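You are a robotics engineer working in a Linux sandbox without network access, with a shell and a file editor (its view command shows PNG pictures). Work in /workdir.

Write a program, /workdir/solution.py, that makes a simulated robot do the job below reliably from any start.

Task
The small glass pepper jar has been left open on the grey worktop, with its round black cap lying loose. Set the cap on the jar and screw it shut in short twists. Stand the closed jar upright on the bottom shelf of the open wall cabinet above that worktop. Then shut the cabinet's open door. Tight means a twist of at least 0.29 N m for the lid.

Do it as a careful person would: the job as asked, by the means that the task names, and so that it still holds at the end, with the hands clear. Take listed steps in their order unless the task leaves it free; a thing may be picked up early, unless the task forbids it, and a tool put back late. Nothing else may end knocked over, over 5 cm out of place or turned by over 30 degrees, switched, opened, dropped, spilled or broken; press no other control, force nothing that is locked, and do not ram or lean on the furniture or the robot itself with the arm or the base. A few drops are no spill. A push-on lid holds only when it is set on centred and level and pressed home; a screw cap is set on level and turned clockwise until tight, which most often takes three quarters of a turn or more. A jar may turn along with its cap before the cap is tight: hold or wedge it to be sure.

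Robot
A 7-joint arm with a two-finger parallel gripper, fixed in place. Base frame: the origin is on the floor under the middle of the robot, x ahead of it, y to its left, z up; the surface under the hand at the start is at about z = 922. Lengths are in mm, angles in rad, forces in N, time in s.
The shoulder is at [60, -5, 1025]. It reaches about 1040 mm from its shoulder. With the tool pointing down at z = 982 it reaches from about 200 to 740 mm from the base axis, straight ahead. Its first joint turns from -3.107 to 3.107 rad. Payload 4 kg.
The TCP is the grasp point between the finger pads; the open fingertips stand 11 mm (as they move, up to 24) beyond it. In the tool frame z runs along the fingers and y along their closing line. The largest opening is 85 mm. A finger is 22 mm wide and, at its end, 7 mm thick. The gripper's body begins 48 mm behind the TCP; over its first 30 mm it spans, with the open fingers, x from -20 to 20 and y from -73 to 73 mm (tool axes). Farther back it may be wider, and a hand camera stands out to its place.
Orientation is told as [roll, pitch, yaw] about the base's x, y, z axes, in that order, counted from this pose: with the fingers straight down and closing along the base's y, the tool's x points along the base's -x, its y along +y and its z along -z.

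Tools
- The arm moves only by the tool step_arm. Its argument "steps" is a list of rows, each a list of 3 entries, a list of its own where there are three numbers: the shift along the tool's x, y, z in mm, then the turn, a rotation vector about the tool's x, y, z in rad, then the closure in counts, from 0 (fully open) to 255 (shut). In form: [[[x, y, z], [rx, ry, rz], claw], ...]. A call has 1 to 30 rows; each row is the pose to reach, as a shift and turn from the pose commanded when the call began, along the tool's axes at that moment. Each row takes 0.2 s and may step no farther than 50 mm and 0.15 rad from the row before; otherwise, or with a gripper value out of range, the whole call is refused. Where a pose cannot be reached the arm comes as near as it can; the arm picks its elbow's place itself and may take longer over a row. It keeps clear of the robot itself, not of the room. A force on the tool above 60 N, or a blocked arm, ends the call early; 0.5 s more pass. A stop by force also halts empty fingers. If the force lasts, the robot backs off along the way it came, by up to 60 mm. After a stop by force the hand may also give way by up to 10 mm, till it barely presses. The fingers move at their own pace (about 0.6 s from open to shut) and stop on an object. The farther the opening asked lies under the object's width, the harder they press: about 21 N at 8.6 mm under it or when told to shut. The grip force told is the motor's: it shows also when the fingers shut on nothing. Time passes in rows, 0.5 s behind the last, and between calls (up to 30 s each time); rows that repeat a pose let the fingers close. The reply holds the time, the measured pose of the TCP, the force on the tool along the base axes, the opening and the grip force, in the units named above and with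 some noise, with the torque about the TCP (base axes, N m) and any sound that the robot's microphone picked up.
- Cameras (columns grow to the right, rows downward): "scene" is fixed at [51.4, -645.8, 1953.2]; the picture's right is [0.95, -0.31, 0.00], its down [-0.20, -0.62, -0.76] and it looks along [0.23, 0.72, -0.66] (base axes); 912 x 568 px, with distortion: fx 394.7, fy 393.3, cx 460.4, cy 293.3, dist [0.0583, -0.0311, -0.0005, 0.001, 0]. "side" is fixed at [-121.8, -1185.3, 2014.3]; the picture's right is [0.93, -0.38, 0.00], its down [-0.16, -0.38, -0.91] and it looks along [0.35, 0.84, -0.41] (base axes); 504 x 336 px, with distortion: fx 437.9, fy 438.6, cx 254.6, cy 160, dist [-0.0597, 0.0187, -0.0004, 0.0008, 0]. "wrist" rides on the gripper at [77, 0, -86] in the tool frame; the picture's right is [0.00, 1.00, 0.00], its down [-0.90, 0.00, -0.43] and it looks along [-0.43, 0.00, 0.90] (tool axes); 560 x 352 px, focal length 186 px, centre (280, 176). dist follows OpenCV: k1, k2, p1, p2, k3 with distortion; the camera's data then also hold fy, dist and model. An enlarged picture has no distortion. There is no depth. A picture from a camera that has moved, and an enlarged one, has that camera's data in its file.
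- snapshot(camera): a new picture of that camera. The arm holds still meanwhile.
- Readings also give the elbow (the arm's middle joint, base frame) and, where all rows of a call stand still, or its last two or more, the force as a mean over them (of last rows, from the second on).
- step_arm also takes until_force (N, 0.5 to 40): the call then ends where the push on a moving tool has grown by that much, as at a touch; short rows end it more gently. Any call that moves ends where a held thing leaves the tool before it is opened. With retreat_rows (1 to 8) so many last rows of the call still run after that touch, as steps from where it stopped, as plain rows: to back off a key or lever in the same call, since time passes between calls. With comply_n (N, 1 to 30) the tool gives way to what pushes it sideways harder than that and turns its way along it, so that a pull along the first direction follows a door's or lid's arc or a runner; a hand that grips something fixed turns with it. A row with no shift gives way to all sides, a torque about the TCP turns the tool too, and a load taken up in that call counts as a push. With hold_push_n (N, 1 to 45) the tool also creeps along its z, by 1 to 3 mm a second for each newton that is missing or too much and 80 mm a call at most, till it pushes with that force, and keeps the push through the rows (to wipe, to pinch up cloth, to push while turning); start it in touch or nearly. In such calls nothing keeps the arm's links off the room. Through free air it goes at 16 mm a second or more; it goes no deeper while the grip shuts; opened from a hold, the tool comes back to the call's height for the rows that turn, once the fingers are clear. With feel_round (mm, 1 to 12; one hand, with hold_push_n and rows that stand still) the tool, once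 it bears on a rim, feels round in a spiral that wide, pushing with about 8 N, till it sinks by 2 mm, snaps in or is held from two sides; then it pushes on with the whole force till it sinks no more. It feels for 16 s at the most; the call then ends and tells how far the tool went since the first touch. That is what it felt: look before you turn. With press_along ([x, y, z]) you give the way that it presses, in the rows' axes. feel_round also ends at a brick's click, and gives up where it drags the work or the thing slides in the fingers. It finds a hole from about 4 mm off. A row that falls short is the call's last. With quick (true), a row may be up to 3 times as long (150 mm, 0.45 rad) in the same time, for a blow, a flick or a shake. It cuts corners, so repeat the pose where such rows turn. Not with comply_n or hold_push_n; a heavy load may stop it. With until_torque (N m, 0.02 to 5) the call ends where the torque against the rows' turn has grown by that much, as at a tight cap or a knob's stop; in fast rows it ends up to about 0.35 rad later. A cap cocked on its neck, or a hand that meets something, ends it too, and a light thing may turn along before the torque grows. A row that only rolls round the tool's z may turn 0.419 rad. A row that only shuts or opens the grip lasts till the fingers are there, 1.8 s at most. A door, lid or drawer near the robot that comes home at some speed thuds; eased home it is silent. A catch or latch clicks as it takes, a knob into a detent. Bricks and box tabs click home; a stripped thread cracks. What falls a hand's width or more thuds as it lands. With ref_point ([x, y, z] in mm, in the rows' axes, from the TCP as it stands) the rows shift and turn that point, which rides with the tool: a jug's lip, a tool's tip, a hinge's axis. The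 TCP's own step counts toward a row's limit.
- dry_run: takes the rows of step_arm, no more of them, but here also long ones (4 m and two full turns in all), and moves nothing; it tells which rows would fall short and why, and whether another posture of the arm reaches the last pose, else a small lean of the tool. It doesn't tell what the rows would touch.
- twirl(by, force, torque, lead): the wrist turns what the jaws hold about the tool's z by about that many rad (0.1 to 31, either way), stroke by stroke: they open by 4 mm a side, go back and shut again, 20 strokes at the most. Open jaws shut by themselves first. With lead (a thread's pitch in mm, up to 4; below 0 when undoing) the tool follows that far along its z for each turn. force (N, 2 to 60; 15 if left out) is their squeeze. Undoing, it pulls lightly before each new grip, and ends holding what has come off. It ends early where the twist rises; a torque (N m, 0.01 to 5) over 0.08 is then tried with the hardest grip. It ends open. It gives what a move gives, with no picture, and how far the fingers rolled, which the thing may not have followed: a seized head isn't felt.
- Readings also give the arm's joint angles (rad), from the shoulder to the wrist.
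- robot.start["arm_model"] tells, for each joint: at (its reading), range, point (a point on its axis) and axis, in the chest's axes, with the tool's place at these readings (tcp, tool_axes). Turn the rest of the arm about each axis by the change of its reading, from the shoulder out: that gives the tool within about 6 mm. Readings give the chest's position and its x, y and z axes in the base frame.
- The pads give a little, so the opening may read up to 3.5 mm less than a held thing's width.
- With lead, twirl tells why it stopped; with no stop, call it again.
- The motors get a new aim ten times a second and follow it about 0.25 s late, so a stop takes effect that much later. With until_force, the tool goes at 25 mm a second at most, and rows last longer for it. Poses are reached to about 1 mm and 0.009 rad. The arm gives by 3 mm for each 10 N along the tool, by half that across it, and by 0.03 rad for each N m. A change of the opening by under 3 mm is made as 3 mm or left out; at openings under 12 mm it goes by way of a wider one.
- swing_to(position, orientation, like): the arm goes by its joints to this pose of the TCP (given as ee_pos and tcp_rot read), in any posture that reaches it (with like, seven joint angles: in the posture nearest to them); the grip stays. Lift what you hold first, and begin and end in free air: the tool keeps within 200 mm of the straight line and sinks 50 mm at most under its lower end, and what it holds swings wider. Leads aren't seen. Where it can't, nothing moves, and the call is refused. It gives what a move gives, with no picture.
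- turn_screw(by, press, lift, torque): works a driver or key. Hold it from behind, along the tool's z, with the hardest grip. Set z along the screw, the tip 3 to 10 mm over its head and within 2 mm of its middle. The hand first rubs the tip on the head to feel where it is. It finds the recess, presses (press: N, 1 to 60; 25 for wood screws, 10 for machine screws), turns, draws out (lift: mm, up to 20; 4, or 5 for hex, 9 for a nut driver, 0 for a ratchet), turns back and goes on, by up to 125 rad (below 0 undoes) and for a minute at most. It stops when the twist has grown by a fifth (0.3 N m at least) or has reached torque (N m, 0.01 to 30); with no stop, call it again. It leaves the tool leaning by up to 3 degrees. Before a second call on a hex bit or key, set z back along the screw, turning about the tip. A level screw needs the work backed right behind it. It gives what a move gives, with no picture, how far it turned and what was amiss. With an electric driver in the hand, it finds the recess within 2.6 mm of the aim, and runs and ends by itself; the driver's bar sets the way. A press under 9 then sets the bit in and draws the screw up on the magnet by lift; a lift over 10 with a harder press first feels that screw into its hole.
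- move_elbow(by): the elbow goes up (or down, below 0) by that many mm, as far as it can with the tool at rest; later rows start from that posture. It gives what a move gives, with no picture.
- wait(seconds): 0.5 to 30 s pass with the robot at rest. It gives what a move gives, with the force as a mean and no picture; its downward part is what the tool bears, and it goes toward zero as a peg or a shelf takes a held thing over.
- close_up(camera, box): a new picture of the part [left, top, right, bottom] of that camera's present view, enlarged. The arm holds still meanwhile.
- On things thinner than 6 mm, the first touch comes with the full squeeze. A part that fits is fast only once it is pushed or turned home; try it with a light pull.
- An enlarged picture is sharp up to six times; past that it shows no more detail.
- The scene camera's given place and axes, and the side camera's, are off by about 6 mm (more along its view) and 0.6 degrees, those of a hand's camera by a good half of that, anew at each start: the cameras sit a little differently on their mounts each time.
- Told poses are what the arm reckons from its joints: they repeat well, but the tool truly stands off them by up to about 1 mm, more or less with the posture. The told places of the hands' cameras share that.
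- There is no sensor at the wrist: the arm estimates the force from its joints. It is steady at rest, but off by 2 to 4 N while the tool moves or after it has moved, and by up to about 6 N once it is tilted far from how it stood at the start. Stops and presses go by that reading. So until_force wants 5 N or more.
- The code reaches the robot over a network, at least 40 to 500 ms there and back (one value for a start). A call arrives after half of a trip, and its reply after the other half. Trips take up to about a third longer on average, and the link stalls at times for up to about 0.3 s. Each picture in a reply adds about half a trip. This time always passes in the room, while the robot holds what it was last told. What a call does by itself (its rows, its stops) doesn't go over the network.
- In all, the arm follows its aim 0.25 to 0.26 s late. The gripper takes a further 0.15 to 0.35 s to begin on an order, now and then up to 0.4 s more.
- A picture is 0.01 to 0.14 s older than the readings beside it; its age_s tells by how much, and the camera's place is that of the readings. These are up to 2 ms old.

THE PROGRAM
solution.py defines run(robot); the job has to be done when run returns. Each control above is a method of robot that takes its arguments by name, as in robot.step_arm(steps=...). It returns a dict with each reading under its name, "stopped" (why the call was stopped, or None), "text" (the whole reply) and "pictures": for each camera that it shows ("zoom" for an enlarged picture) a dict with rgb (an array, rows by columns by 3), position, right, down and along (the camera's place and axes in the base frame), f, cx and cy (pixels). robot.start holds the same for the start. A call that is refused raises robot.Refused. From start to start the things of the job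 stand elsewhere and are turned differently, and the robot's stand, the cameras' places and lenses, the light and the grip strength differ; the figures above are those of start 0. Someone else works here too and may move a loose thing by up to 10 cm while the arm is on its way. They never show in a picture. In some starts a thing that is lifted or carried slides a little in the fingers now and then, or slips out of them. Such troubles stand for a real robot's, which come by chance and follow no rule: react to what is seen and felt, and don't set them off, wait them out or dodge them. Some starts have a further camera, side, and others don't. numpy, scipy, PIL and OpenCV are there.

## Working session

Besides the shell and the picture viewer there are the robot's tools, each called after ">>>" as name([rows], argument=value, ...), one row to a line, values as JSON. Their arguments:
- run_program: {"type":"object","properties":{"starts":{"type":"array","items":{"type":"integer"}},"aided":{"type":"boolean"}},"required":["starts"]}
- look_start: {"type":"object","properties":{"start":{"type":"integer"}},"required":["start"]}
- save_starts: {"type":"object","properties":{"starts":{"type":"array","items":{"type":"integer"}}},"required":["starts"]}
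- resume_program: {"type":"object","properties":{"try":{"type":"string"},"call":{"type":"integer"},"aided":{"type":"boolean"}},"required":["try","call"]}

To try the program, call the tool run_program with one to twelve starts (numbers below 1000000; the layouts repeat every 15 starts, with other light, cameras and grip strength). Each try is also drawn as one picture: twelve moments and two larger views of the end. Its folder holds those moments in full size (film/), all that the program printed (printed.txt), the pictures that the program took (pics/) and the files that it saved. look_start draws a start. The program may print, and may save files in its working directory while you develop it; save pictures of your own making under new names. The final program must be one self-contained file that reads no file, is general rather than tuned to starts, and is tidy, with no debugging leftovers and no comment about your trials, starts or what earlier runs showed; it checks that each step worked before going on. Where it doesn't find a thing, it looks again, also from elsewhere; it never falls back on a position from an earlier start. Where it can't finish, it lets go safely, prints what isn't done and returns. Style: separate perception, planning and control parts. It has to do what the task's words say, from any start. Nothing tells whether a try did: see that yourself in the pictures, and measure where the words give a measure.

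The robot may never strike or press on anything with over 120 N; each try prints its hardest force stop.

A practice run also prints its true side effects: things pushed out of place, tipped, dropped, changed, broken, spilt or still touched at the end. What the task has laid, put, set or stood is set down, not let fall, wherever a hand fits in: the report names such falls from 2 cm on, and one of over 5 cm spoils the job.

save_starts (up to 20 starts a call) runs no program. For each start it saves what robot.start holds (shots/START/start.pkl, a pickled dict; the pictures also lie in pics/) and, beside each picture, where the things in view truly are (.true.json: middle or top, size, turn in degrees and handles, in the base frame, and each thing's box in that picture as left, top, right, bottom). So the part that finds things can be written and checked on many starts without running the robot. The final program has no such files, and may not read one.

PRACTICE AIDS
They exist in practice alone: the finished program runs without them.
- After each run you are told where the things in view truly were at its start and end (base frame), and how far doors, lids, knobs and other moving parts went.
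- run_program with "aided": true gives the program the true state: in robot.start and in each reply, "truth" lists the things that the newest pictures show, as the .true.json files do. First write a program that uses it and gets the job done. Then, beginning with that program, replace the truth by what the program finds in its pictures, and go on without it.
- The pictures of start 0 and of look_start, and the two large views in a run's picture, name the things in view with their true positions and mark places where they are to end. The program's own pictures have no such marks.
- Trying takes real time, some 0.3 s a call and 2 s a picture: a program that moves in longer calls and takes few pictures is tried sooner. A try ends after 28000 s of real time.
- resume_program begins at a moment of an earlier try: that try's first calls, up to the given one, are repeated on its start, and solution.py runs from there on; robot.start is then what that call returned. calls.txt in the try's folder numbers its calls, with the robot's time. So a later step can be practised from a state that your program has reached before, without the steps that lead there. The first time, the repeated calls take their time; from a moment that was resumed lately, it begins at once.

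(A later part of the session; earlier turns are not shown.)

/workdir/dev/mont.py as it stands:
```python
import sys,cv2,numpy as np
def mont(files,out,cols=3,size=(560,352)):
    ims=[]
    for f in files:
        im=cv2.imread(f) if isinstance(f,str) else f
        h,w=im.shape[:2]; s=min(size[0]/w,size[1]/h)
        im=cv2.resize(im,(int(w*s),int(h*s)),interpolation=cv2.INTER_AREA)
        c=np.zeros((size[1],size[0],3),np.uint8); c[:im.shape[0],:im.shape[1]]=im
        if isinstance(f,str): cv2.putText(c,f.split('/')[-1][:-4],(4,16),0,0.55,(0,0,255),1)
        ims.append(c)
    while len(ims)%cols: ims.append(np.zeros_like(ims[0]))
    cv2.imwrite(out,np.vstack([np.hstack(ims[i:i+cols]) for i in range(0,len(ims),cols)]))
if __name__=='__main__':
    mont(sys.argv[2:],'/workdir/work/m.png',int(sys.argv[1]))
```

```bash
cd /workdir && sed -n 18,120p runs/029_start107/log.txt | sed -e 's/ q \[[^]]*\]//' -e 's/want \[[^]]*\]//' | cut -c1-215; ls runs/029_start107/pics | grep png | tr '\n' ' '
```

```text
18 swing/swing_part/swing t 51.7 p [499.3, -53.1, 1054.8] F [0.0, -0.2, -1.1] M [0.11, -0.05, 0.05] w 84.7 0.0  
19 put_cap_on/take_cap/move t 52.7 p [499.2, -53.2, 1054.7] F [0.1, -0.2, -1.0] M [0.1, -0.05, 0.04] w 84.7 0.0  
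20 follow/look/look snapshot wrist ('spice jar', [523.0, -258.0, 972.0], -38.0, 0) ('lid', [500.0, -50.0, 931.0], 0.0, 0) 90.0
21 follow/locate/look_closer close_up wrist ('spice jar', [523.0, -258.0, 972.0], -38.0, 0) ('lid', [500.0, -50.0, 931.0], 0.0, 0) 90.0
22 put_cap_on/take_cap/move t 57.9 p [500.1, -50.9, 1025.1] F [-0.4, 0.5, -1.3] M [0.04, 0.17, 0.05] w 84.7 0.0  
23 follow/look/look snapshot wrist ('spice jar', [523.0, -258.0, 972.0], -38.0, 0) ('lid', [500.0, -50.0, 931.0], 0.0, 0) 90.0
24 follow/locate/look_closer close_up wrist ('spice jar', [523.0, -258.0, 972.0], -38.0, 0) ('lid', [500.0, -50.0, 931.0], 0.0, 0) 90.0
25 put_cap_on/take_cap/move t 65.7 p [502.4, -49.4, 1025.4] F [0.2, 1.4, -1.4] M [-0.28, 0.02, 0.05] w 84.7 0.1  
26 put_cap_on/take_cap/move t 67.0 p [502.4, -49.8, 1025.5] F [0.3, 1.6, -1.3] M [-0.43, -0.05, -0.07] w 84.7 0.0  
27 follow/look/look snapshot wrist ('spice jar', [523.0, -258.0, 972.0], -38.0, 0) ('lid', [500.0, -50.0, 931.0], 0.0, 0) 90.0
28 follow/locate/look_closer close_up wrist ('spice jar', [523.0, -258.0, 972.0], -38.0, 0) ('lid', [500.0, -50.0, 931.0], 0.0, 0) 90.0
29 put_cap_on/take_cap/move t 72.2 p [498.0, -49.5, 984.8] F [-0.3, 0.9, -1.5] M [-0.37, -0.05, -0.09] w 84.7 0.1  
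30 follow/look/look snapshot wrist ('spice jar', [523.0, -258.0, 972.0], -38.0, 0) ('lid', [500.0, -50.0, 931.0], 0.0, 0) 90.0
31 withdraw/grip t 74.2 p [498.2, -49.5, 984.9] F [-0.4, 0.9, -1.5] M [-0.38, -0.06, -0.09] w 84.7 0.1  mean force: [-0.35, 0.89, -1.49]
32 withdraw/move t 76.2 p [498.6, -49.7, 1070.0] F [-1.2, -1.0, -2.7] M [0.18, -0.24, -0.09] w 84.7 0.1  
33 withdraw/move t 77.4 p [498.4, -49.7, 1107.0] F [-0.4, 0.7, -0.7] M [-0.08, -0.01, 0.03] w 84.7 0.2  
34 swing/swing_part/swing t 80.6 p [337.5, -143.8, 1200.0] F [-0.1, 2.6, -1.4] M [-0.11, -0.11, -0.32] w 84.7 0.1  
35 survey/look/look snapshot wrist ('spice jar', [523.0, -258.0, 972.0], -38.0, 0) ('lid', [500.0, -50.0, 931.0], 0.0, 0) 90.0
36 swing/swing_part/swing t 87.3 p [500.5, -52.2, 1054.7] F [-0.3, -0.4, -1.3] M [0.07, -0.11, 0.12] w 84.7 0.0  
37 put_cap_on/take_cap/move t 88.3 p [500.2, -52.7, 1055.2] F [-0.7, -0.3, -1.1] M [0.01, -0.18, 0.07] w 84.7 0.0  
38 follow/look/look snapshot wrist ('spice jar', [523.0, -258.0, 972.0], -38.0, 0) ('lid', [500.0, -50.0, 931.0], 0.0, 0) 90.0
39 follow/locate/look_closer close_up wrist ('spice jar', [523.0, -258.0, 972.0], -38.0, 0) ('lid', [500.0, -50.0, 931.0], 0.0, 0) 90.0
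40 put_cap_on/take_cap/move t 93.5 p [499.9, -51.7, 1025.2] F [0.3, 0.0, -1.9] M [0.14, 0.14, -0.03] w 84.7 0.0  
41 follow/look/look snapshot wrist ('spice jar', [523.0, -258.0, 972.0], -38.0, 0) ('lid', [500.0, -50.0, 931.0], 0.0, 0) 90.0
42 follow/locate/look_closer close_up wrist ('spice jar', [523.0, -258.0, 972.0], -38.0, 0) ('lid', [500.0, -50.0, 931.0], 0.0, 0) 90.0
43 put_cap_on/take_cap/move t 101.3 p [502.6, -50.2, 1025.5] F [0.2, 0.2, -1.6] M [-0.06, 0.01, -0.02] w 84.7 0.0  
44 put_cap_on/take_cap/move t 102.7 p [502.6, -50.1, 1024.8] F [-1.1, -0.3, -1.9] M [0.17, -0.28, -0.1] w 84.7 0.0  
45 follow/look/look snapshot wrist ('spice jar', [523.0, -258.0, 972.0], -38.0, 0) ('lid', [500.0, -50.0, 931.0], 0.0, 0) 90.0
46 follow/locate/look_closer close_up wrist ('spice jar', [523.0, -258.0, 972.0], -38.0, 0) ('lid', [500.0, -50.0, 931.0], 0.0, 0) 90.0
47 put_cap_on/take_cap/move t 107.9 p [498.7, -50.2, 985.0] F [-0.7, 0.7, -0.4] M [-0.1, -0.25, -0.02] w 84.7 0.1  
48 follow/look/look snapshot wrist ('spice jar', [523.0, -258.0, 972.0], -38.0, 0) ('lid', [500.0, -50.0, 931.0], 0.0, 0) 90.0
49 follow/locate/look_closer close_up wrist ('spice jar', [523.0, -258.0, 972.0], -38.0, 0) ('lid', [500.0, -50.0, 931.0], 0.0, 0) 90.0
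50 take_cap/settle/move t 110.6 p [499.6, -49.9, 946.1] F [-0.8, 1.5, 0.0] M [-0.26, -0.07, 0.09] w 59.9 0.0  
51 put_cap_on/take_cap/grip t 112.7 p [499.7, -49.9, 946.3] F [-0.8, 1.5, 0.3] M [-0.26, -0.08, 0.09] w 38.9 37.0  mean force: [-0.74, 1.49, 0.05]
52 put_cap_on/take_cap/move t 115.1 p [500.0, -50.7, 1087.2] F [-0.2, 0.1, -2.9] M [-0.03, -0.1, -0.06] w 38.9 36.1  
53 put_cap_on/set_cap_on/move t 118.2 p [511.4, -259.1, 1106.4] F [0.3, -0.2, -0.6] M [-0.03, 0.0, 0.13] w 38.5 34.6  
54 set_cap_on/look/look snapshot wrist ('spice jar', [523.0, -258.0, 972.0], -38.0, 0) ('lid', [513.0, -259.0, 1098.0], 1.0, 0) 90.0
55 set_cap_on/held_cap/look_closer close_up wrist ('spice jar', [523.0, -258.0, 972.0], -38.0, 0) ('lid', [513.0, -258.0, 1098.0], 1.0, 0) 90.0
56 set_cap_on/locate/look_closer close_up wrist ('spice jar', [523.0, -258.0, 972.0], -38.0, 0) ('lid', [513.0, -259.0, 1098.0], 1.0, 0) 90.0
57 set_cap_on/settle/move t 121.0 p [531.9, -257.5, 1052.6] F [-1.1, -0.7, -0.9] M [0.2, -0.15, 0.02] w 38.5 35.0  
58 next_step/put_cap_on/set_cap_on t 124.8 p [523.0, -258.2, 1040.3] F [-0.5, 0.5, -0.9] M [-0.17, -0.08, 0.01] w 38.5 34.4  
59 put_cap_on/set_cap_on/feel t 127.0 p [523.5, -258.2, 1027.9] F [-0.2, 0.7, -0.8] M [-0.03, -0.16, 0.02] w 38.5 35.0  
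60 put_cap_on/set_cap_on/move t 128.6 p [523.9, -258.3, 1052.9] F [-0.3, 0.1, -4.4] M [-0.06, -0.05, 0.07] w 38.5 35.3  
61 put_cap_on/set_cap_on/move t 130.0 p [512.9, -258.1, 1107.6] F [0.3, 0.1, -3.2] M [0.01, 0.03, -0.04] w 38.5 34.9  
62 set_cap_on/look/look snapshot wrist ('spice jar', [514.0, -258.0, 1051.0], -38.0, 0) ('lid', [514.0, -258.0, 1099.0], 1.0, 0) 90.0
63 set_cap_on/held_cap/look_closer close_up wrist ('spice jar', [514.0, -258.0, 1051.0], -38.0, 0) ('lid', [514.0, -258.0, 1099.0], 1.0, 0) 90.0
64 next_step/put_cap_on/move t 133.2 p [513.0, -258.2, 1107.3] F [0.3, 0.1, -3.2] M [0.0, 0.05, -0.04] w 38.5 35.1  
65 next_step/put_cap_on/move t 136.2 p [499.3, -50.0, 1106.6] F [-1.2, -1.5, -3.2] M [0.14, -0.29, 0.03] w 38.5 35.3  
66 next_step/put_cap_on/move t 138.6 p [504.1, -52.2, 1015.9] F [-1.1, -0.4, 3.4] M [0.17, 0.07, 0.27] w 41.4 32.8  stops so far: 1, the hardest at 81 N stopped in row 8: the force on the tool passed its limit at 81
67 withdraw/feel t 140.0 p [505.4, -52.3, 1018.7] F [-0.1, -0.1, 3.9] M [0.16, 0.11, 0.31] w 38.9 24.5  stops so far: 1, the hardest at 81 N stopped in row 3: the force on the tool changed by as much as was asked; 
68 withdraw/grip t 142.6 p [505.4, -52.4, 1018.6] F [-0.5, 0.1, -1.7] M [0.12, 0.03, 0.28] w 85.1 0.1  mean force: [-0.37, 0.16, -1.59] stops so far: 1, the hardest at 81 N
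69 withdraw/move t 144.6 p [501.3, -51.1, 1101.0] F [-0.5, 0.4, -1.7] M [-0.05, -0.15, 0.14] w 85.1 0.0  stops so far: 1, the hardest at 81 N
70 withdraw/move t 145.6 p [501.8, -52.7, 1106.6] F [-0.1, 0.5, -1.6] M [0.07, -0.1, 0.17] w 85.1 0.1  stops so far: 1, the hardest at 81 N
71 swing/swing_part/swing t 148.7 p [339.2, -143.6, 1199.5] F [0.0, 2.1, -0.3] M [-0.15, -0.02, -0.19] w 85.1 0.0  stops so far: 1, the hardest at 81 N
72 survey/look/look snapshot wrist ('spice jar', [504.0, -52.0, 972.0], -51.0, 0) ('lid', [504.0, -52.0, 1019.0], -12.0, 0) 90.0
73 swing/swing_part/swing t 157.7 p [389.7, -103.1, 1160.5] F [-0.4, 1.0, -0.1] M [0.15, -0.22, -0.03] w 85.1 0.0  stops so far: 1, the hardest at 81 N
74 swing/swing_part/swing t 161.2 p [441.4, -12.8, 1102.8] F [0.7, 0.3, -0.2] M [0.12, -0.2, -0.01] w 85.1 0.1  stops so far: 1, the hardest at 81 N
75 bring_jar/take_jar/move t 162.9 p [441.8, -12.4, 1009.2] F [0.0, 0.8, 0.5] M [0.02, -0.13, 0.06] w 85.1 0.2  stops so far: 1, the hardest at 81 N
76 follow/look/look snapshot wrist ('spice jar', [504.0, -52.0, 972.0], -51.0, 0) ('lid', [504.0, -52.0, 1019.0], -12.0, 0) 90.0
77 follow/locate/look_closer close_up wrist ('spice jar', [504.0, -52.0, 972.0], -51.0, 0) ('lid', [504.0, -52.0, 1019.0], -12.0, 0) 90.0
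78 bring_jar/take_jar/move t 166.2 p [514.7, -56.0, 983.8] F [0.5, 1.4, -0.1] M [-0.11, -0.14, -0.07] w 85.1 0.1  stops so far: 1, the hardest at 81 N
79 bring_jar/take_jar/grip t 168.4 p [514.7, -55.5, 983.9] F [0.7, 1.2, -0.1] M [-0.25, -0.21, -0.03] w 42.2 36.3  mean force: [0.74, 1.18, -0.04] stops so far: 1, the hardest at 81 N
80 next_step/bring_jar/move t 169.8 p [515.2, -56.1, 991.1] F [0.3, 2.1, -0.7] M [-0.02, -0.13, -0.22] w 42.2 36.3  stops so far: 1, the hardest at 81 N
81 next_step/bring_jar/move t 172.2 p [522.8, -158.9, 990.9] F [0.9, 1.9, -2.2] M [-0.09, -0.05, -0.2] w 42.2 36.4  stops so far: 1, the hardest at 81 N
82 next_step/bring_jar/feel t 174.6 p [522.6, -158.7, 984.1] F [0.3, 1.1, 1.2] M [0.06, 0.1, -0.2] w 42.5 36.5  stops so far: 1, the hardest at 81 N stopped in row 8: the force on the tool changed by as much as was 
83 next_step/bring_jar/grip t 176.2 p [522.8, -158.2, 984.6] F [0.1, 1.4, 0.6] M [-0.03, -0.01, -0.24] w 85.1 0.0  mean force: [0.25, 1.25, 0.8] stops so far: 1, the hardest at 81 N
84 next_step/bring_jar/move t 178.0 p [467.2, -108.0, 1008.8] F [0.0, 0.9, -1.2] M [-0.02, -0.33, -0.08] w 85.1 0.0  stops so far: 1, the hardest at 81 N
85 next_step/bring_jar/move t 179.7 p [467.2, -108.6, 1104.6] F [1.4, 0.6, 0.1] M [-0.09, 0.09, -0.17] w 85.1 0.1  stops so far: 1, the hardest at 81 N
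86 swing/swing_part/swing t 184.1 p [568.8, -106.1, 1124.3] F [0.5, 0.7, -0.7] M [-0.21, -0.13, 0.08] w 85.1 0.0  stops so far: 1, the hardest at 81 N
87 swing/swing_part/swing t 188.1 p [559.3, -19.3, 1055.0] F [-0.7, 0.4, -1.8] M [-0.01, -0.23, 0.15] w 85.1 0.0  stops so far: 1, the hardest at 81 N
88 put_cap_on/take_cap/move t 189.1 p [559.3, -19.3, 1055.2] F [-0.8, 0.5, -1.8] M [-0.02, -0.23, 0.15] w 85.1 0.1  stops so far: 1, the hardest at 81 N
89 follow/look/look snapshot wrist ('spice jar', [515.0, -152.0, 972.0], -62.0, 0) ('lid', [515.0, -152.0, 1019.0], -24.0, 0) 90.0
90 withdraw/grip t 191.2 p [559.3, -19.3, 1055.1] F [-0.8, 0.4, -1.8] M [-0.02, -0.22, 0.14] w 85.1 0.1  mean force: [-0.75, 0.43, -1.82] stops so far: 1, the hardest at 81 N
91 withdraw/move t 193.2 p [558.8, -19.5, 1139.6] F [-0.2, 1.8, -1.4] M [-0.21, -0.04, -0.05] w 85.1 0.0  stops so far: 1, the hardest at 81 N
92 withdraw/move t 194.2 p [558.9, -19.5, 1139.6] F [-0.2, 1.8, -1.4] M [-0.21, -0.04, -0.05] w 85.1 0.0  stops so far: 1, the hardest at 81 N
93 swing/swing_part/swing t 197.7 p [337.3, -134.4, 1199.7] F [-0.6, 1.8, -0.4] M [-0.29, -0.2, -0.31] w 85.1 0.1  stops so far: 1, the hardest at 81 N
94 survey/look/look snapshot wrist ('spice jar', [515.0, -152.0, 972.0], -62.0, 0) ('lid', [515.0, -152.0, 1019.0], -24.0, 0) 90.0
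95 swing/swing_part/swing t 207.0 p [388.0, -144.3, 1165.9] F [0.0, 1.1, -0.3] M [-0.19, -0.21, -0.08] w 85.1 0.2  stops so far: 1, the hardest at 81 N
96 swing/swing_part/swing t 210.5 p [460.3, -103.7, 1103.8] F [-0.5, 0.8, 0.3] M [-0.07, -0.2, -0.03] w 85.1 0.0  stops so far: 1, the hardest at 81 N
97 bring_jar/take_jar/move t 212.2 p [460.7, -103.6, 1008.8] F [0.1, 0.3, 0.7] M [0.17, -0.13, 0.0] w 85.1 0.1  stops so far: 1, the hardest at 81 N
98 follow/look/look snapshot wrist ('spice jar', [515.0, -152.0, 972.0], -62.0, 0) ('lid', [515.0, -152.0, 1019.0], -24.0, 0) 90.0
99 follow/locate/look_closer close_up wrist ('spice jar', [515.0, -152.0, 972.0], -62.0, 0) ('lid', [515.0, -152.0, 1019.0], -24.0, 0) 90.0
100 bring_jar/take_jar/move t 215.2 p [513.3, -151.8, 983.7] F [-1.0, 1.2, 0.5] M [-0.01, -0.12, -0.06] w 85.1 0.1  stops so far: 1, the hardest at 81 N
101 bring_jar/take_jar/grip t 217.9 p [513.1, -151.4, 984.1] F [-1.2, 1.5, 0.5] M [-0.1, -0.12, -0.04] w 42.2 36.6  mean force: [-1.04, 1.39, 0.61] stops so far: 1, the hardest at 81 N
102 next_step/bring_jar/move t 219.2 p [513.1, -151.2, 991.5] F [0.8, 0.5, -3.1] M [-0.02, -0.29, -0.22] w 42.2 36.4  stops so far: 1, the hardest at 81 N
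103 next_step/bring_jar/move t 221.8 p [478.4, -263.6, 991.5] F [0.0, 1.1, -0.8] M [0.2, -0.24, -0.08] w 42.2 36.3  stops so far: 1, the hardest at 81 N
104 next_step/bring_jar/feel t 224.3 p [479.3, -263.5, 984.4] F [1.1, 1.2, 1.0] M [0.2, -0.03, -0.31] w 42.2 36.3  stops so far: 1, the hardest at 81 N stopped in row 9: the force on the tool changed by as much as w
105 next_step/bring_jar/grip t 226.1 p [479.3, -263.6, 984.4] F [1.4, 1.1, 0.8] M [0.17, -0.04, -0.3] w 85.1 0.0  mean force: [1.4, 1.07, 0.82] stops so far: 1, the hardest at 81 N
106 next_step/bring_jar/move t 227.9 p [435.4, -202.2, 1009.2] F [0.6, 0.2, 0.6] M [0.3, -0.17, -0.1] w 85.1 0.1  stops so far: 1, the hardest at 81 N
107 next_step/bring_jar/move t 229.8 p [435.2, -202.9, 1104.6] F [0.5, 0.3, -1.6] M [-0.11, -0.33, -0.16] w 85.1 0.0  stops so far: 1, the hardest at 81 N
108 swing/swing_part/swing t 234.6 p [505.4, -219.4, 1100.8] F [0.1, 1.9, 0.1] M [-0.11, 0.07, -0.03] w 85.1 0.2  stops so far: 1, the hardest at 81 N
109 swing/swing_part/swing t 238.0 p [572.7, -159.5, 1055.0] F [-0.9, 0.9, -0.8] M [-0.1, -0.25, -0.11] w 85.1 0.1  stops so far: 1, the hardest at 81 N
110 put_cap_on/take_cap/move t 239.0 p [572.5, -159.7, 1055.3] F [-0.9, 0.9, -0.7] M [-0.1, -0.24, -0.11] w 85.1 0.0  stops so far: 1, the hardest at 81 N
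111 follow/look/look snapshot wrist ('spice jar', [479.0, -265.0, 972.0], -76.0, 0) ('lid', [479.0, -265.0, 1019.0], -37.0, 0) 90.0
112 withdraw/grip t 241.2 p [572.5, -159.7, 1055.2] F [-0.9, 0.9, -0.8] M [-0.11, -0.25, -0.11] w 85.1 0.2  mean force: [-0.97, 0.94, -0.77] stops so far: 1, the hardest at 81 N
113 withdraw/move t 243.2 p [571.9, -159.8, 1139.8] F [-0.5, -0.6, -1.0] M [0.08, -0.14, -0.07] w 85.1 0.0  stops so far: 1, the hardest at 81 N
114 withdraw/move t 244.2 p [571.9, -159.7, 1139.7] F [-0.5, -0.6, -1.0] M [0.08, -0.14, -0.06] w 85.1 0.1  stops so far: 1, the hardest at 81 N
000_scene.png 000_side.png 000_wrist.png 004_wrist.png 010_wrist.png 011_zoom.png 027_wrist.png 028_zoom.png 031_wrist.png 032_zoom.png 036_wrist.png 037_zoom.png 040_wrist.png 046_wrist.png 050_wrist.png 051_zoom.png 054_wrist.png 055_zoom.png 059_wrist.png 060_zoom.png 063_wrist.png 064_zoom.png 070_wrist.png 071_zoom.png 072_zoom.png 079_wrist.png 080_zoom.png 091_wrist.png 096_wrist.png 097_zoom.png 112_wrist.png 117_wrist.png 122_wrist.png 123_zoom.png 137_wrist.png 
```

View /workdir/runs/029_start107/film.png

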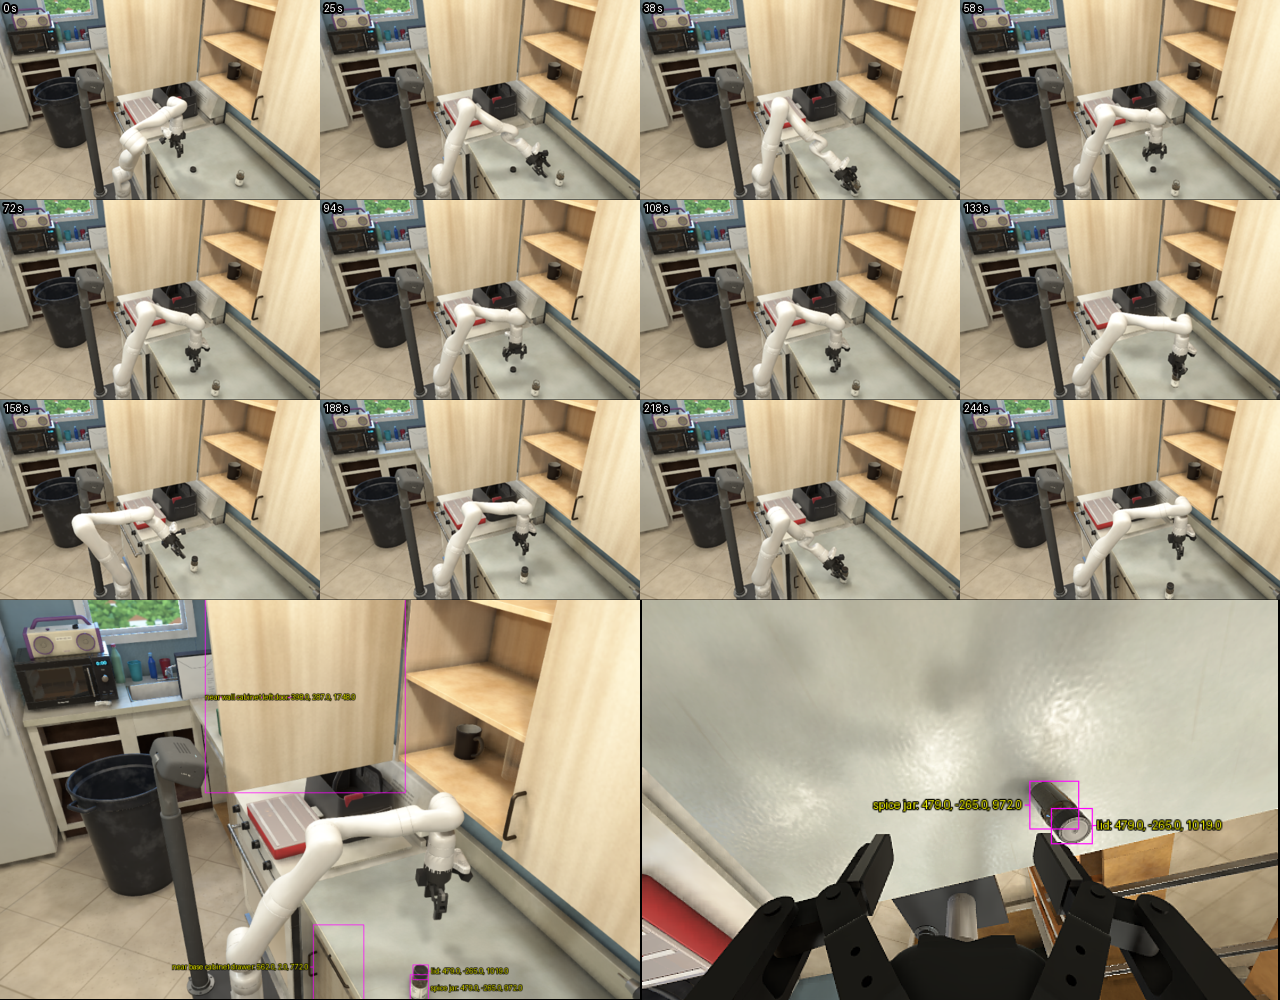

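```bash
cd /workdir && cat > dev/rel.py <<'E'
import sys,re
for run in sys.argv[1:]:
    out=[];last=None
    for l in open(run+'/log.txt'):
        m=re.search(r"^(\d+) (\S+) snapshot.*'spice jar', \[(.*?)\], (\S+), (\d+)\) \('lid', \[(.*?)\], (\S+), (\d+)\)",l)
        if m:
            j=eval(m[3]);c=eval(m[6])
            if abs(j[0]-c[0])+abs(j[1]-c[1])<25 and c[2]-j[2]<135:
                x=(round((float(m[7])-float(m[4])+180)%360-180),round(c[2]-j[2]))
                if x!=last or 'follow' in m[2]: out.append('%s:%s/%s'%(m[1],*x))
                last=x
    print(run,*out)
E
python3 dev/rel.py runs/029_start105 runs/029_start108; grep palm_twist runs/029_start105/log.txt | sed -n '12,31p;92,131p' | sed -e 's/ w .*//' | cut -d' ' -f1,4- | cut -c1-120
```

```text
runs/029_start105 38:-170/120 77:-53/45 104:-66/45 131:-66/45 176:-66/45 203:-67/45 230:-67/45 261:-66/45 270:-66/44 274:-66/45
runs/029_start108 40:-46/120 79:73/45 108:59/45 113:58/45 117:59/45
81 147.2 p [575.9, 34.6, 977.7] F [-2.2, 0.1, 6.4] M [-0.01, -0.13, 0.03]
82 148.0 p [576.2, 34.7, 977.6] F [-3.5, -0.7, 11.0] M [0.02, -0.14, 0.01]
83 148.8 p [575.6, 34.5, 977.4] F [-4.5, -0.5, 15.3] M [0.1, -0.21, 0.03]
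84 149.6 p [575.8, 34.5, 977.3] F [-5.5, -1.4, 21.7] M [0.1, -0.24, 0.05]
85 150.4 p [576.0, 34.3, 977.0] F [-7.2, -0.1, 26.1] M [0.0, -0.35, 0.04]
86 151.2 p [575.7, 34.4, 976.9] F [-6.4, -0.2, 32.0] M [-0.04, -0.24, 0.05]
87 152.0 p [575.9, 34.4, 976.8] F [-7.3, -0.4, 36.7] M [-0.05, -0.24, 0.04]
88 152.8 p [575.7, 34.4, 976.8] F [-7.3, -0.7, 40.5] M [-0.02, -0.24, -0.01]
89 153.6 p [576.0, 34.4, 976.7] F [-7.7, 0.1, 46.1] M [-0.03, -0.21, -0.04]
90 154.4 p [575.7, 34.3, 976.6] F [-7.6, -1.2, 51.2] M [0.15, -0.13, 0.17]
91 155.2 p [575.8, 34.5, 976.6] F [-5.5, -0.1, 51.7] M [-0.11, 0.06, 0.11]
92 156.0 p [576.0, 35.1, 976.5] F [-4.5, 1.0, 53.4] M [-0.38, 0.16, 0.15]
93 156.8 p [576.4, 35.1, 976.5] F [-2.0, 0.6, 54.6] M [-0.22, 0.25, 0.21]
94 157.6 p [577.1, 35.2, 976.5] F [-2.2, 0.9, 54.9] M [-0.18, 0.2, 0.16]
95 158.4 p [577.4, 35.3, 976.5] F [-0.9, 1.1, 53.7] M [-0.19, 0.26, 0.27]
96 159.2 p [577.8, 35.2, 976.6] F [-1.7, 0.9, 54.5] M [-0.14, 0.07, 0.24]
97 160.0 p [577.7, 35.0, 976.6] F [0.4, 1.0, 52.9] M [-0.16, 0.26, 0.12]
98 160.8 p [577.5, 34.9, 976.5] F [-1.4, 1.5, 54.5] M [-0.1, 0.11, 0.24]
99 161.7 p [577.5, 34.6, 976.7] F [-1.2, 0.2, 56.4] M [-0.08, 0.22, 0.04]
100 162.6 p [577.1, 34.5, 976.6] F [-1.2, -0.8, 55.8] M [0.11, 0.24, 0.34]
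189 254.5 p [581.8, 38.6, 976.7] F [-8.0, -0.7, 49.7] M [0.39, -0.26, 0.15]
190 255.3 p [582.1, 39.3, 976.5] F [-7.5, 0.3, 51.3] M [0.44, -0.22, 0.14]
191 256.1 p [582.0, 39.7, 976.5] F [-4.7, 0.0, 52.7] M [0.46, -0.11, 0.28]
192 257.0 p [582.1, 39.8, 976.5] F [-5.0, 1.4, 54.3] M [0.27, -0.05, 0.22]
193 257.8 p [582.3, 40.3, 976.7] F [-5.5, 0.6, 53.8] M [0.5, -0.17, 0.26]
194 258.6 p [582.4, 40.5, 976.6] F [-3.1, 1.1, 53.8] M [0.26, 0.05, 0.32]
195 259.4 p [582.3, 40.8, 976.7] F [-3.6, 1.7, 54.6] M [0.25, -0.2, 0.2]
196 260.2 p [582.2, 40.6, 976.8] F [-2.5, 1.8, 55.0] M [0.47, -0.01, 0.19]
197 261.0 p [582.3, 40.8, 976.7] F [-1.5, 2.1, 55.8] M [0.4, -0.01, 0.32]
198 261.8 p [582.4, 41.1, 976.7] F [-1.1, 2.8, 53.6] M [0.35, 0.02, 0.28]
199 262.6 p [582.2, 41.0, 976.8] F [-1.0, 1.9, 57.8] M [0.48, -0.05, 0.23]
207 274.5 p [582.3, 39.5, 977.5] F [-1.9, -1.1, 7.4] M [0.22, 0.03, 0.06]
208 275.4 p [582.2, 39.3, 977.4] F [-1.7, -1.7, 10.6] M [0.24, 0.05, 0.06]
209 276.1 p [582.4, 39.4, 977.3] F [-2.9, -1.7, 15.5] M [0.26, 0.04, 0.11]
210 277.0 p [582.5, 39.6, 977.2] F [-4.2, -1.0, 22.0] M [0.29, 0.03, 0.03]
211 277.8 p [582.5, 39.5, 977.1] F [-5.1, -0.9, 25.8] M [0.31, 0.0, 0.04]
212 278.6 p [582.7, 39.7, 977.1] F [-5.3, -1.4, 31.5] M [0.38, 0.08, 0.09]
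213 279.4 p [582.7, 39.9, 977.0] F [-6.7, -1.5, 36.6] M [0.36, 0.03, 0.07]
214 280.2 p [582.6, 39.6, 977.0] F [-6.0, -2.1, 40.4] M [0.43, 0.05, 0.07]
215 281.0 p [582.5, 39.6, 976.9] F [-8.0, -0.9, 47.4] M [0.43, -0.04, 0.1]
216 281.8 p [583.1, 40.3, 976.7] F [-6.2, 1.4, 49.7] M [0.21, 0.1, 0.39]
217 282.7 p [582.9, 41.0, 976.7] F [-6.3, 2.0, 53.1] M [0.17, 0.01, 0.37]
218 283.5 p [583.2, 41.5, 976.7] F [-4.2, 2.1, 52.0] M [0.18, 0.04, 0.09]
219 284.3 p [583.2, 41.7, 977.0] F [-4.2, 1.7, 53.9] M [0.26, -0.01, 0.04]
220 285.1 p [583.2, 42.0, 977.0] F [-4.7, 1.9, 54.9] M [0.16, -0.02, 0.07]
221 285.9 p [583.4, 42.0, 977.0] F [-3.6, 3.2, 54.6] M [0.16, -0.13, 0.15]
222 286.7 p [583.3, 42.2, 977.0] F [-3.9, 2.4, 54.8] M [0.24, -0.22, 0.1]
223 287.5 p [582.9, 42.3, 976.5] F [-2.9, 1.7, 55.3] M [0.35, -0.25, 0.11]
224 288.3 p [583.1, 42.4, 976.5] F [-0.8, 2.8, 54.1] M [0.25, -0.05, 0.15]
225 289.1 p [582.9, 42.7, 976.6] F [-1.9, 2.8, 55.5] M [0.24, -0.21, 0.16]
226 289.9 p [582.8, 42.8, 976.7] F [-4.0, 2.2, 55.9] M [0.35, -0.42, 0.13]
234 300.2 p [583.7, 42.6, 977.3] F [-1.7, -1.9, 7.4] M [0.31, 0.0, 0.09]
235 301.1 p [583.8, 42.6, 977.2] F [-1.5, -2.1, 11.5] M [0.32, 0.01, 0.09]
236 301.9 p [583.9, 42.6, 977.1] F [-3.0, -1.8, 16.5] M [0.3, 0.0, 0.09]
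237 302.7 p [584.2, 42.6, 977.1] F [-4.4, -1.7, 21.9] M [0.35, -0.02, 0.06]
238 303.5 p [583.8, 42.7, 976.9] F [-4.4, -2.1, 25.9] M [0.38, -0.06, 0.08]
239 304.3 p [584.2, 42.7, 976.8] F [-6.3, -2.6, 32.5] M [0.42, -0.07, 0.09]
240 305.1 p [583.9, 42.6, 976.7] F [-5.2, -1.1, 36.0] M [0.24, -0.01, 0.02]
241 305.9 p [584.1, 42.7, 976.6] F [-5.8, -0.4, 40.2] M [0.22, 0.0, 0.02]
242 306.7 p [584.3, 42.6, 976.6] F [-8.4, -0.8, 46.7] M [0.25, -0.06, -0.01]
```

```bash
cd /workdir && ls runs/029_start108/pics | grep png | tr '\n' ' '; f=$(ls runs/029_start108/pics/*.png | tail -6); python3 dev/mont.py 3 $f runs/029_start107/pics/{071_zoom,072_zoom,080_zoom}.png; grep -A40 "shelve_jar/take_jar/move" runs/029_start108/log.txt | tail -36 | sed -e 's/ F .* w / w /' | cut -c1-200
```

```text
000_scene.png 000_side.png 000_wrist.png 007_wrist.png 015_wrist.png 016_zoom.png 031_wrist.png 032_zoom.png 035_wrist.png 036_zoom.png 040_wrist.png 041_zoom.png 044_wrist.png 045_zoom.png 051_wrist.png 052_zoom.png 053_zoom.png 098_wrist.png 099_zoom.png 131_wrist.png 132_zoom.png 136_wrist.png 139_wrist.png 141_wrist.png 145_wrist.png 156_wrist.png 166_wrist.png 107 shelve_jar/take_jar/move t 177.0 p [408.9, -354.4, 1009.1] w 85.1 0.0 q [ 0.84 -1.35  1.7   2.29  0.79 -0.12  0.68]  
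108 follow/look/look snapshot wrist ('spice jar', [483.0, -364.0, 972.0], -8.0, 0) ('lid', [483.0, -364.0, 1017.0], 51.0, 0) 90.0
109 follow/locate/look_closer close_up wrist ('spice jar', [483.0, -364.0, 972.0], -8.0, 0) ('lid', [483.0, -364.0, 1017.0], 51.0, 0) 90.0
110 shelve_jar/take_jar/move t 179.2 p [478.3, -364.7, 983.6] w 85.1 0.1 q [ 1.08 -1.31  1.85  2.21  0.75 -0.3   0.72]  
111 shelve_jar/take_jar/grip t 181.6 p [479.2, -364.1, 983.6] w 42.3 20.9 q [ 1.08 -1.31  1.85  2.21  0.75 -0.31  0.72]  mean force: [-2.57, 2.48, -0.05]
112 next_step/shelve_jar/move t 183.0 p [483.7, -363.0, 1044.4] w 42.3 21.2 q [ 1.06 -1.19  1.72  2.19  0.67 -0.24  0.63]  
113 shelve_jar/look/look snapshot wrist ('spice jar', [487.0, -364.0, 1033.0], -8.0, 0) ('lid', [487.0, -364.0, 1078.0], 50.0, 0) 90.0
114 next_step/shelve_jar/move t 188.3 p [505.3, -492.6, 1468.5] w 42.0 19.5 q [ 1.38 -0.18  2.09  1.24  0.23  0.38 -0.07]  
115 shelve_jar/look/look snapshot wrist ('spice jar', [507.0, -495.0, 1456.0], -52.0, 1) ('lid', [507.0, -495.0, 1501.0], 6.0, 1) 90.0
116 next_step/shelve_jar/move t 190.9 p [625.0, -612.5, 1469.4] w 42.0 19.9 q [ 2.08 -0.69  2.36  0.42  0.66  0.69 -0.09]  
117 shelve_jar/look/look snapshot wrist ('spice jar', [627.0, -615.0, 1457.0], -53.0, 0) ('lid', [627.0, -614.0, 1502.0], 6.0, 0) 90.0
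118 next_step/shelve_jar/feel t 194.6 p [625.5, -612.5, 1444.4] w 42.0 20.3 q [ 2.01 -0.65  2.37  0.61  0.67  0.58 -0.17]  stopped in row 15: the force on the tool changed by as much as was asked; the
119 next_step/shelve_jar/grip t 196.2 p [625.6, -612.3, 1444.7] w 84.8 0.0 q [ 2.01 -0.65  2.37  0.6   0.67  0.58 -0.17]  mean force: [-2.86, 2.1, -3.61]
120 next_step/shelve_jar/move t 197.9 p [561.5, -548.7, 1445.5] w 84.8 0.0 q [ 1.75 -0.38  2.31  1.06  0.58  0.4  -0.28]  
121 shelve_jar/look/look snapshot wrist ('spice jar', [628.0, -615.0, 1432.0], -53.0, 0) ('lid', [628.0, -615.0, 1477.0], 6.0, 0) 90.0
122 next_step/shelve_jar/move t 199.5 p [491.9, -477.5, 1468.1] w 84.8 0.0 q [ 1.14 -0.14  1.86  1.3   0.2   0.38 -0.06]  
123 next_step/shut_door/grip t 201.2 p [491.6, -477.8, 1468.6] w 0.0 17.0 q [ 1.14 -0.14  1.87  1.29  0.2   0.39 -0.06]  mean force: [0.02, 1.35, -3.99]
124 swing/swing_part/swing t 206.3 p [547.8, -355.7, 1132.6] w 0.0 16.9 q [ 0.66  0.65  1.5   2.09  0.16 -0.27  0.39] want [ 0.66  0.65  1.5   2.09  0.14 -0.26  0.41] 
125 swing/swing_part/swing t 208.9 p [713.6, -227.9, 1274.9] w 0.0 16.9 q [ 0.64  0.85  1.27  1.88 -0.5  -0.85  1.01] want [ 0.63  0.84  1.26  1.88 -0.5  -0.86  1.02] 
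126 swing/swing_part/swing swing_to REFUSED it found no way there; nothing moved want [ 0.6   1.04  1.02  1.68 -1.14 -1.47  1.62]
127 swing_part/swing_part/swing t 210.7 p [711.6, -174.5, 1317.0] w 0.0 17.3 q [ 0.62  0.95  1.16  1.78 -0.83 -1.15  1.31] want [ 0.62  0.94  1.15  1.78 -0.82 -1.16  1.31] 
128 swing_part/swing_part/swing t 212.3 p [664.7, -141.3, 1319.7] w 0.0 17.1 q [ 0.6   1.04  1.03  1.67 -1.15 -1.46  1.62] want [ 0.6   1.04  1.02  1.68 -1.14 -1.47  1.62] 
129 shut_door/begin/move_elbow t 213.7 p [664.2, -140.8, 1319.7] w 0.0 17.3 q [ 0.69  1.22  1.31  1.68 -1.29 -1.22  1.53]  
130 shut_door/look/look snapshot wrist ('spice jar', [628.0, -615.0, 1432.0], -53.0, 0) 90.0
131 next_step/shut_door/move t 216.4 p [539.7, -9.4, 1377.4] w 0.0 17.4 q [ 0.69  1.37  1.5   1.65 -1.48 -1.69  1.43]  
132 next_step/shut_door/move t 217.6 p [518.0, -29.6, 1377.2] w 0.0 16.7 q [ 0.67  1.36  1.51  1.73 -1.48 -1.69  1.33]  
133 next_step/shut_door t 222.9 p [394.1, -198.4, 1379.3] w 0.0 17.2 q [ 0.48  1.23  1.48  2.03 -1.47 -1.59  0.35]  
134 next_step/shut_door t 228.3 p [359.3, -400.3, 1382.4] w 0.0 16.5 q [ 0.07  1.12  1.42  2.   -1.11 -1.46 -0.49]  
135 next_step/shut_door t 233.7 p [409.8, -619.9, 1385.0] w 0.0 16.9 q [-0.45  1.14  1.3   1.48 -0.72 -1.35 -1.02]  heard: click
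136 next_step/shut_door/feel t 237.4 p [427.7, -637.0, 1385.7] w 0.0 17.0 q [-0.48  1.16  1.28  1.38 -0.74 -1.31 -0.96]  stopped in row 16: the force on the tool changed by as much as was asked; the c
137 next_step/shut_door/move t 238.6 p [358.8, -582.0, 1385.4] w 0.0 17.1 q [-0.43  1.06  1.32  1.72 -0.59 -1.52 -1.22]  
138 shut_door/look/look snapshot wrist ('spice jar', [628.0, -615.0, 1432.0], -53.0, 0) ('lid', [628.0, -615.0, 1477.0], 6.0, 0) -0.0
```

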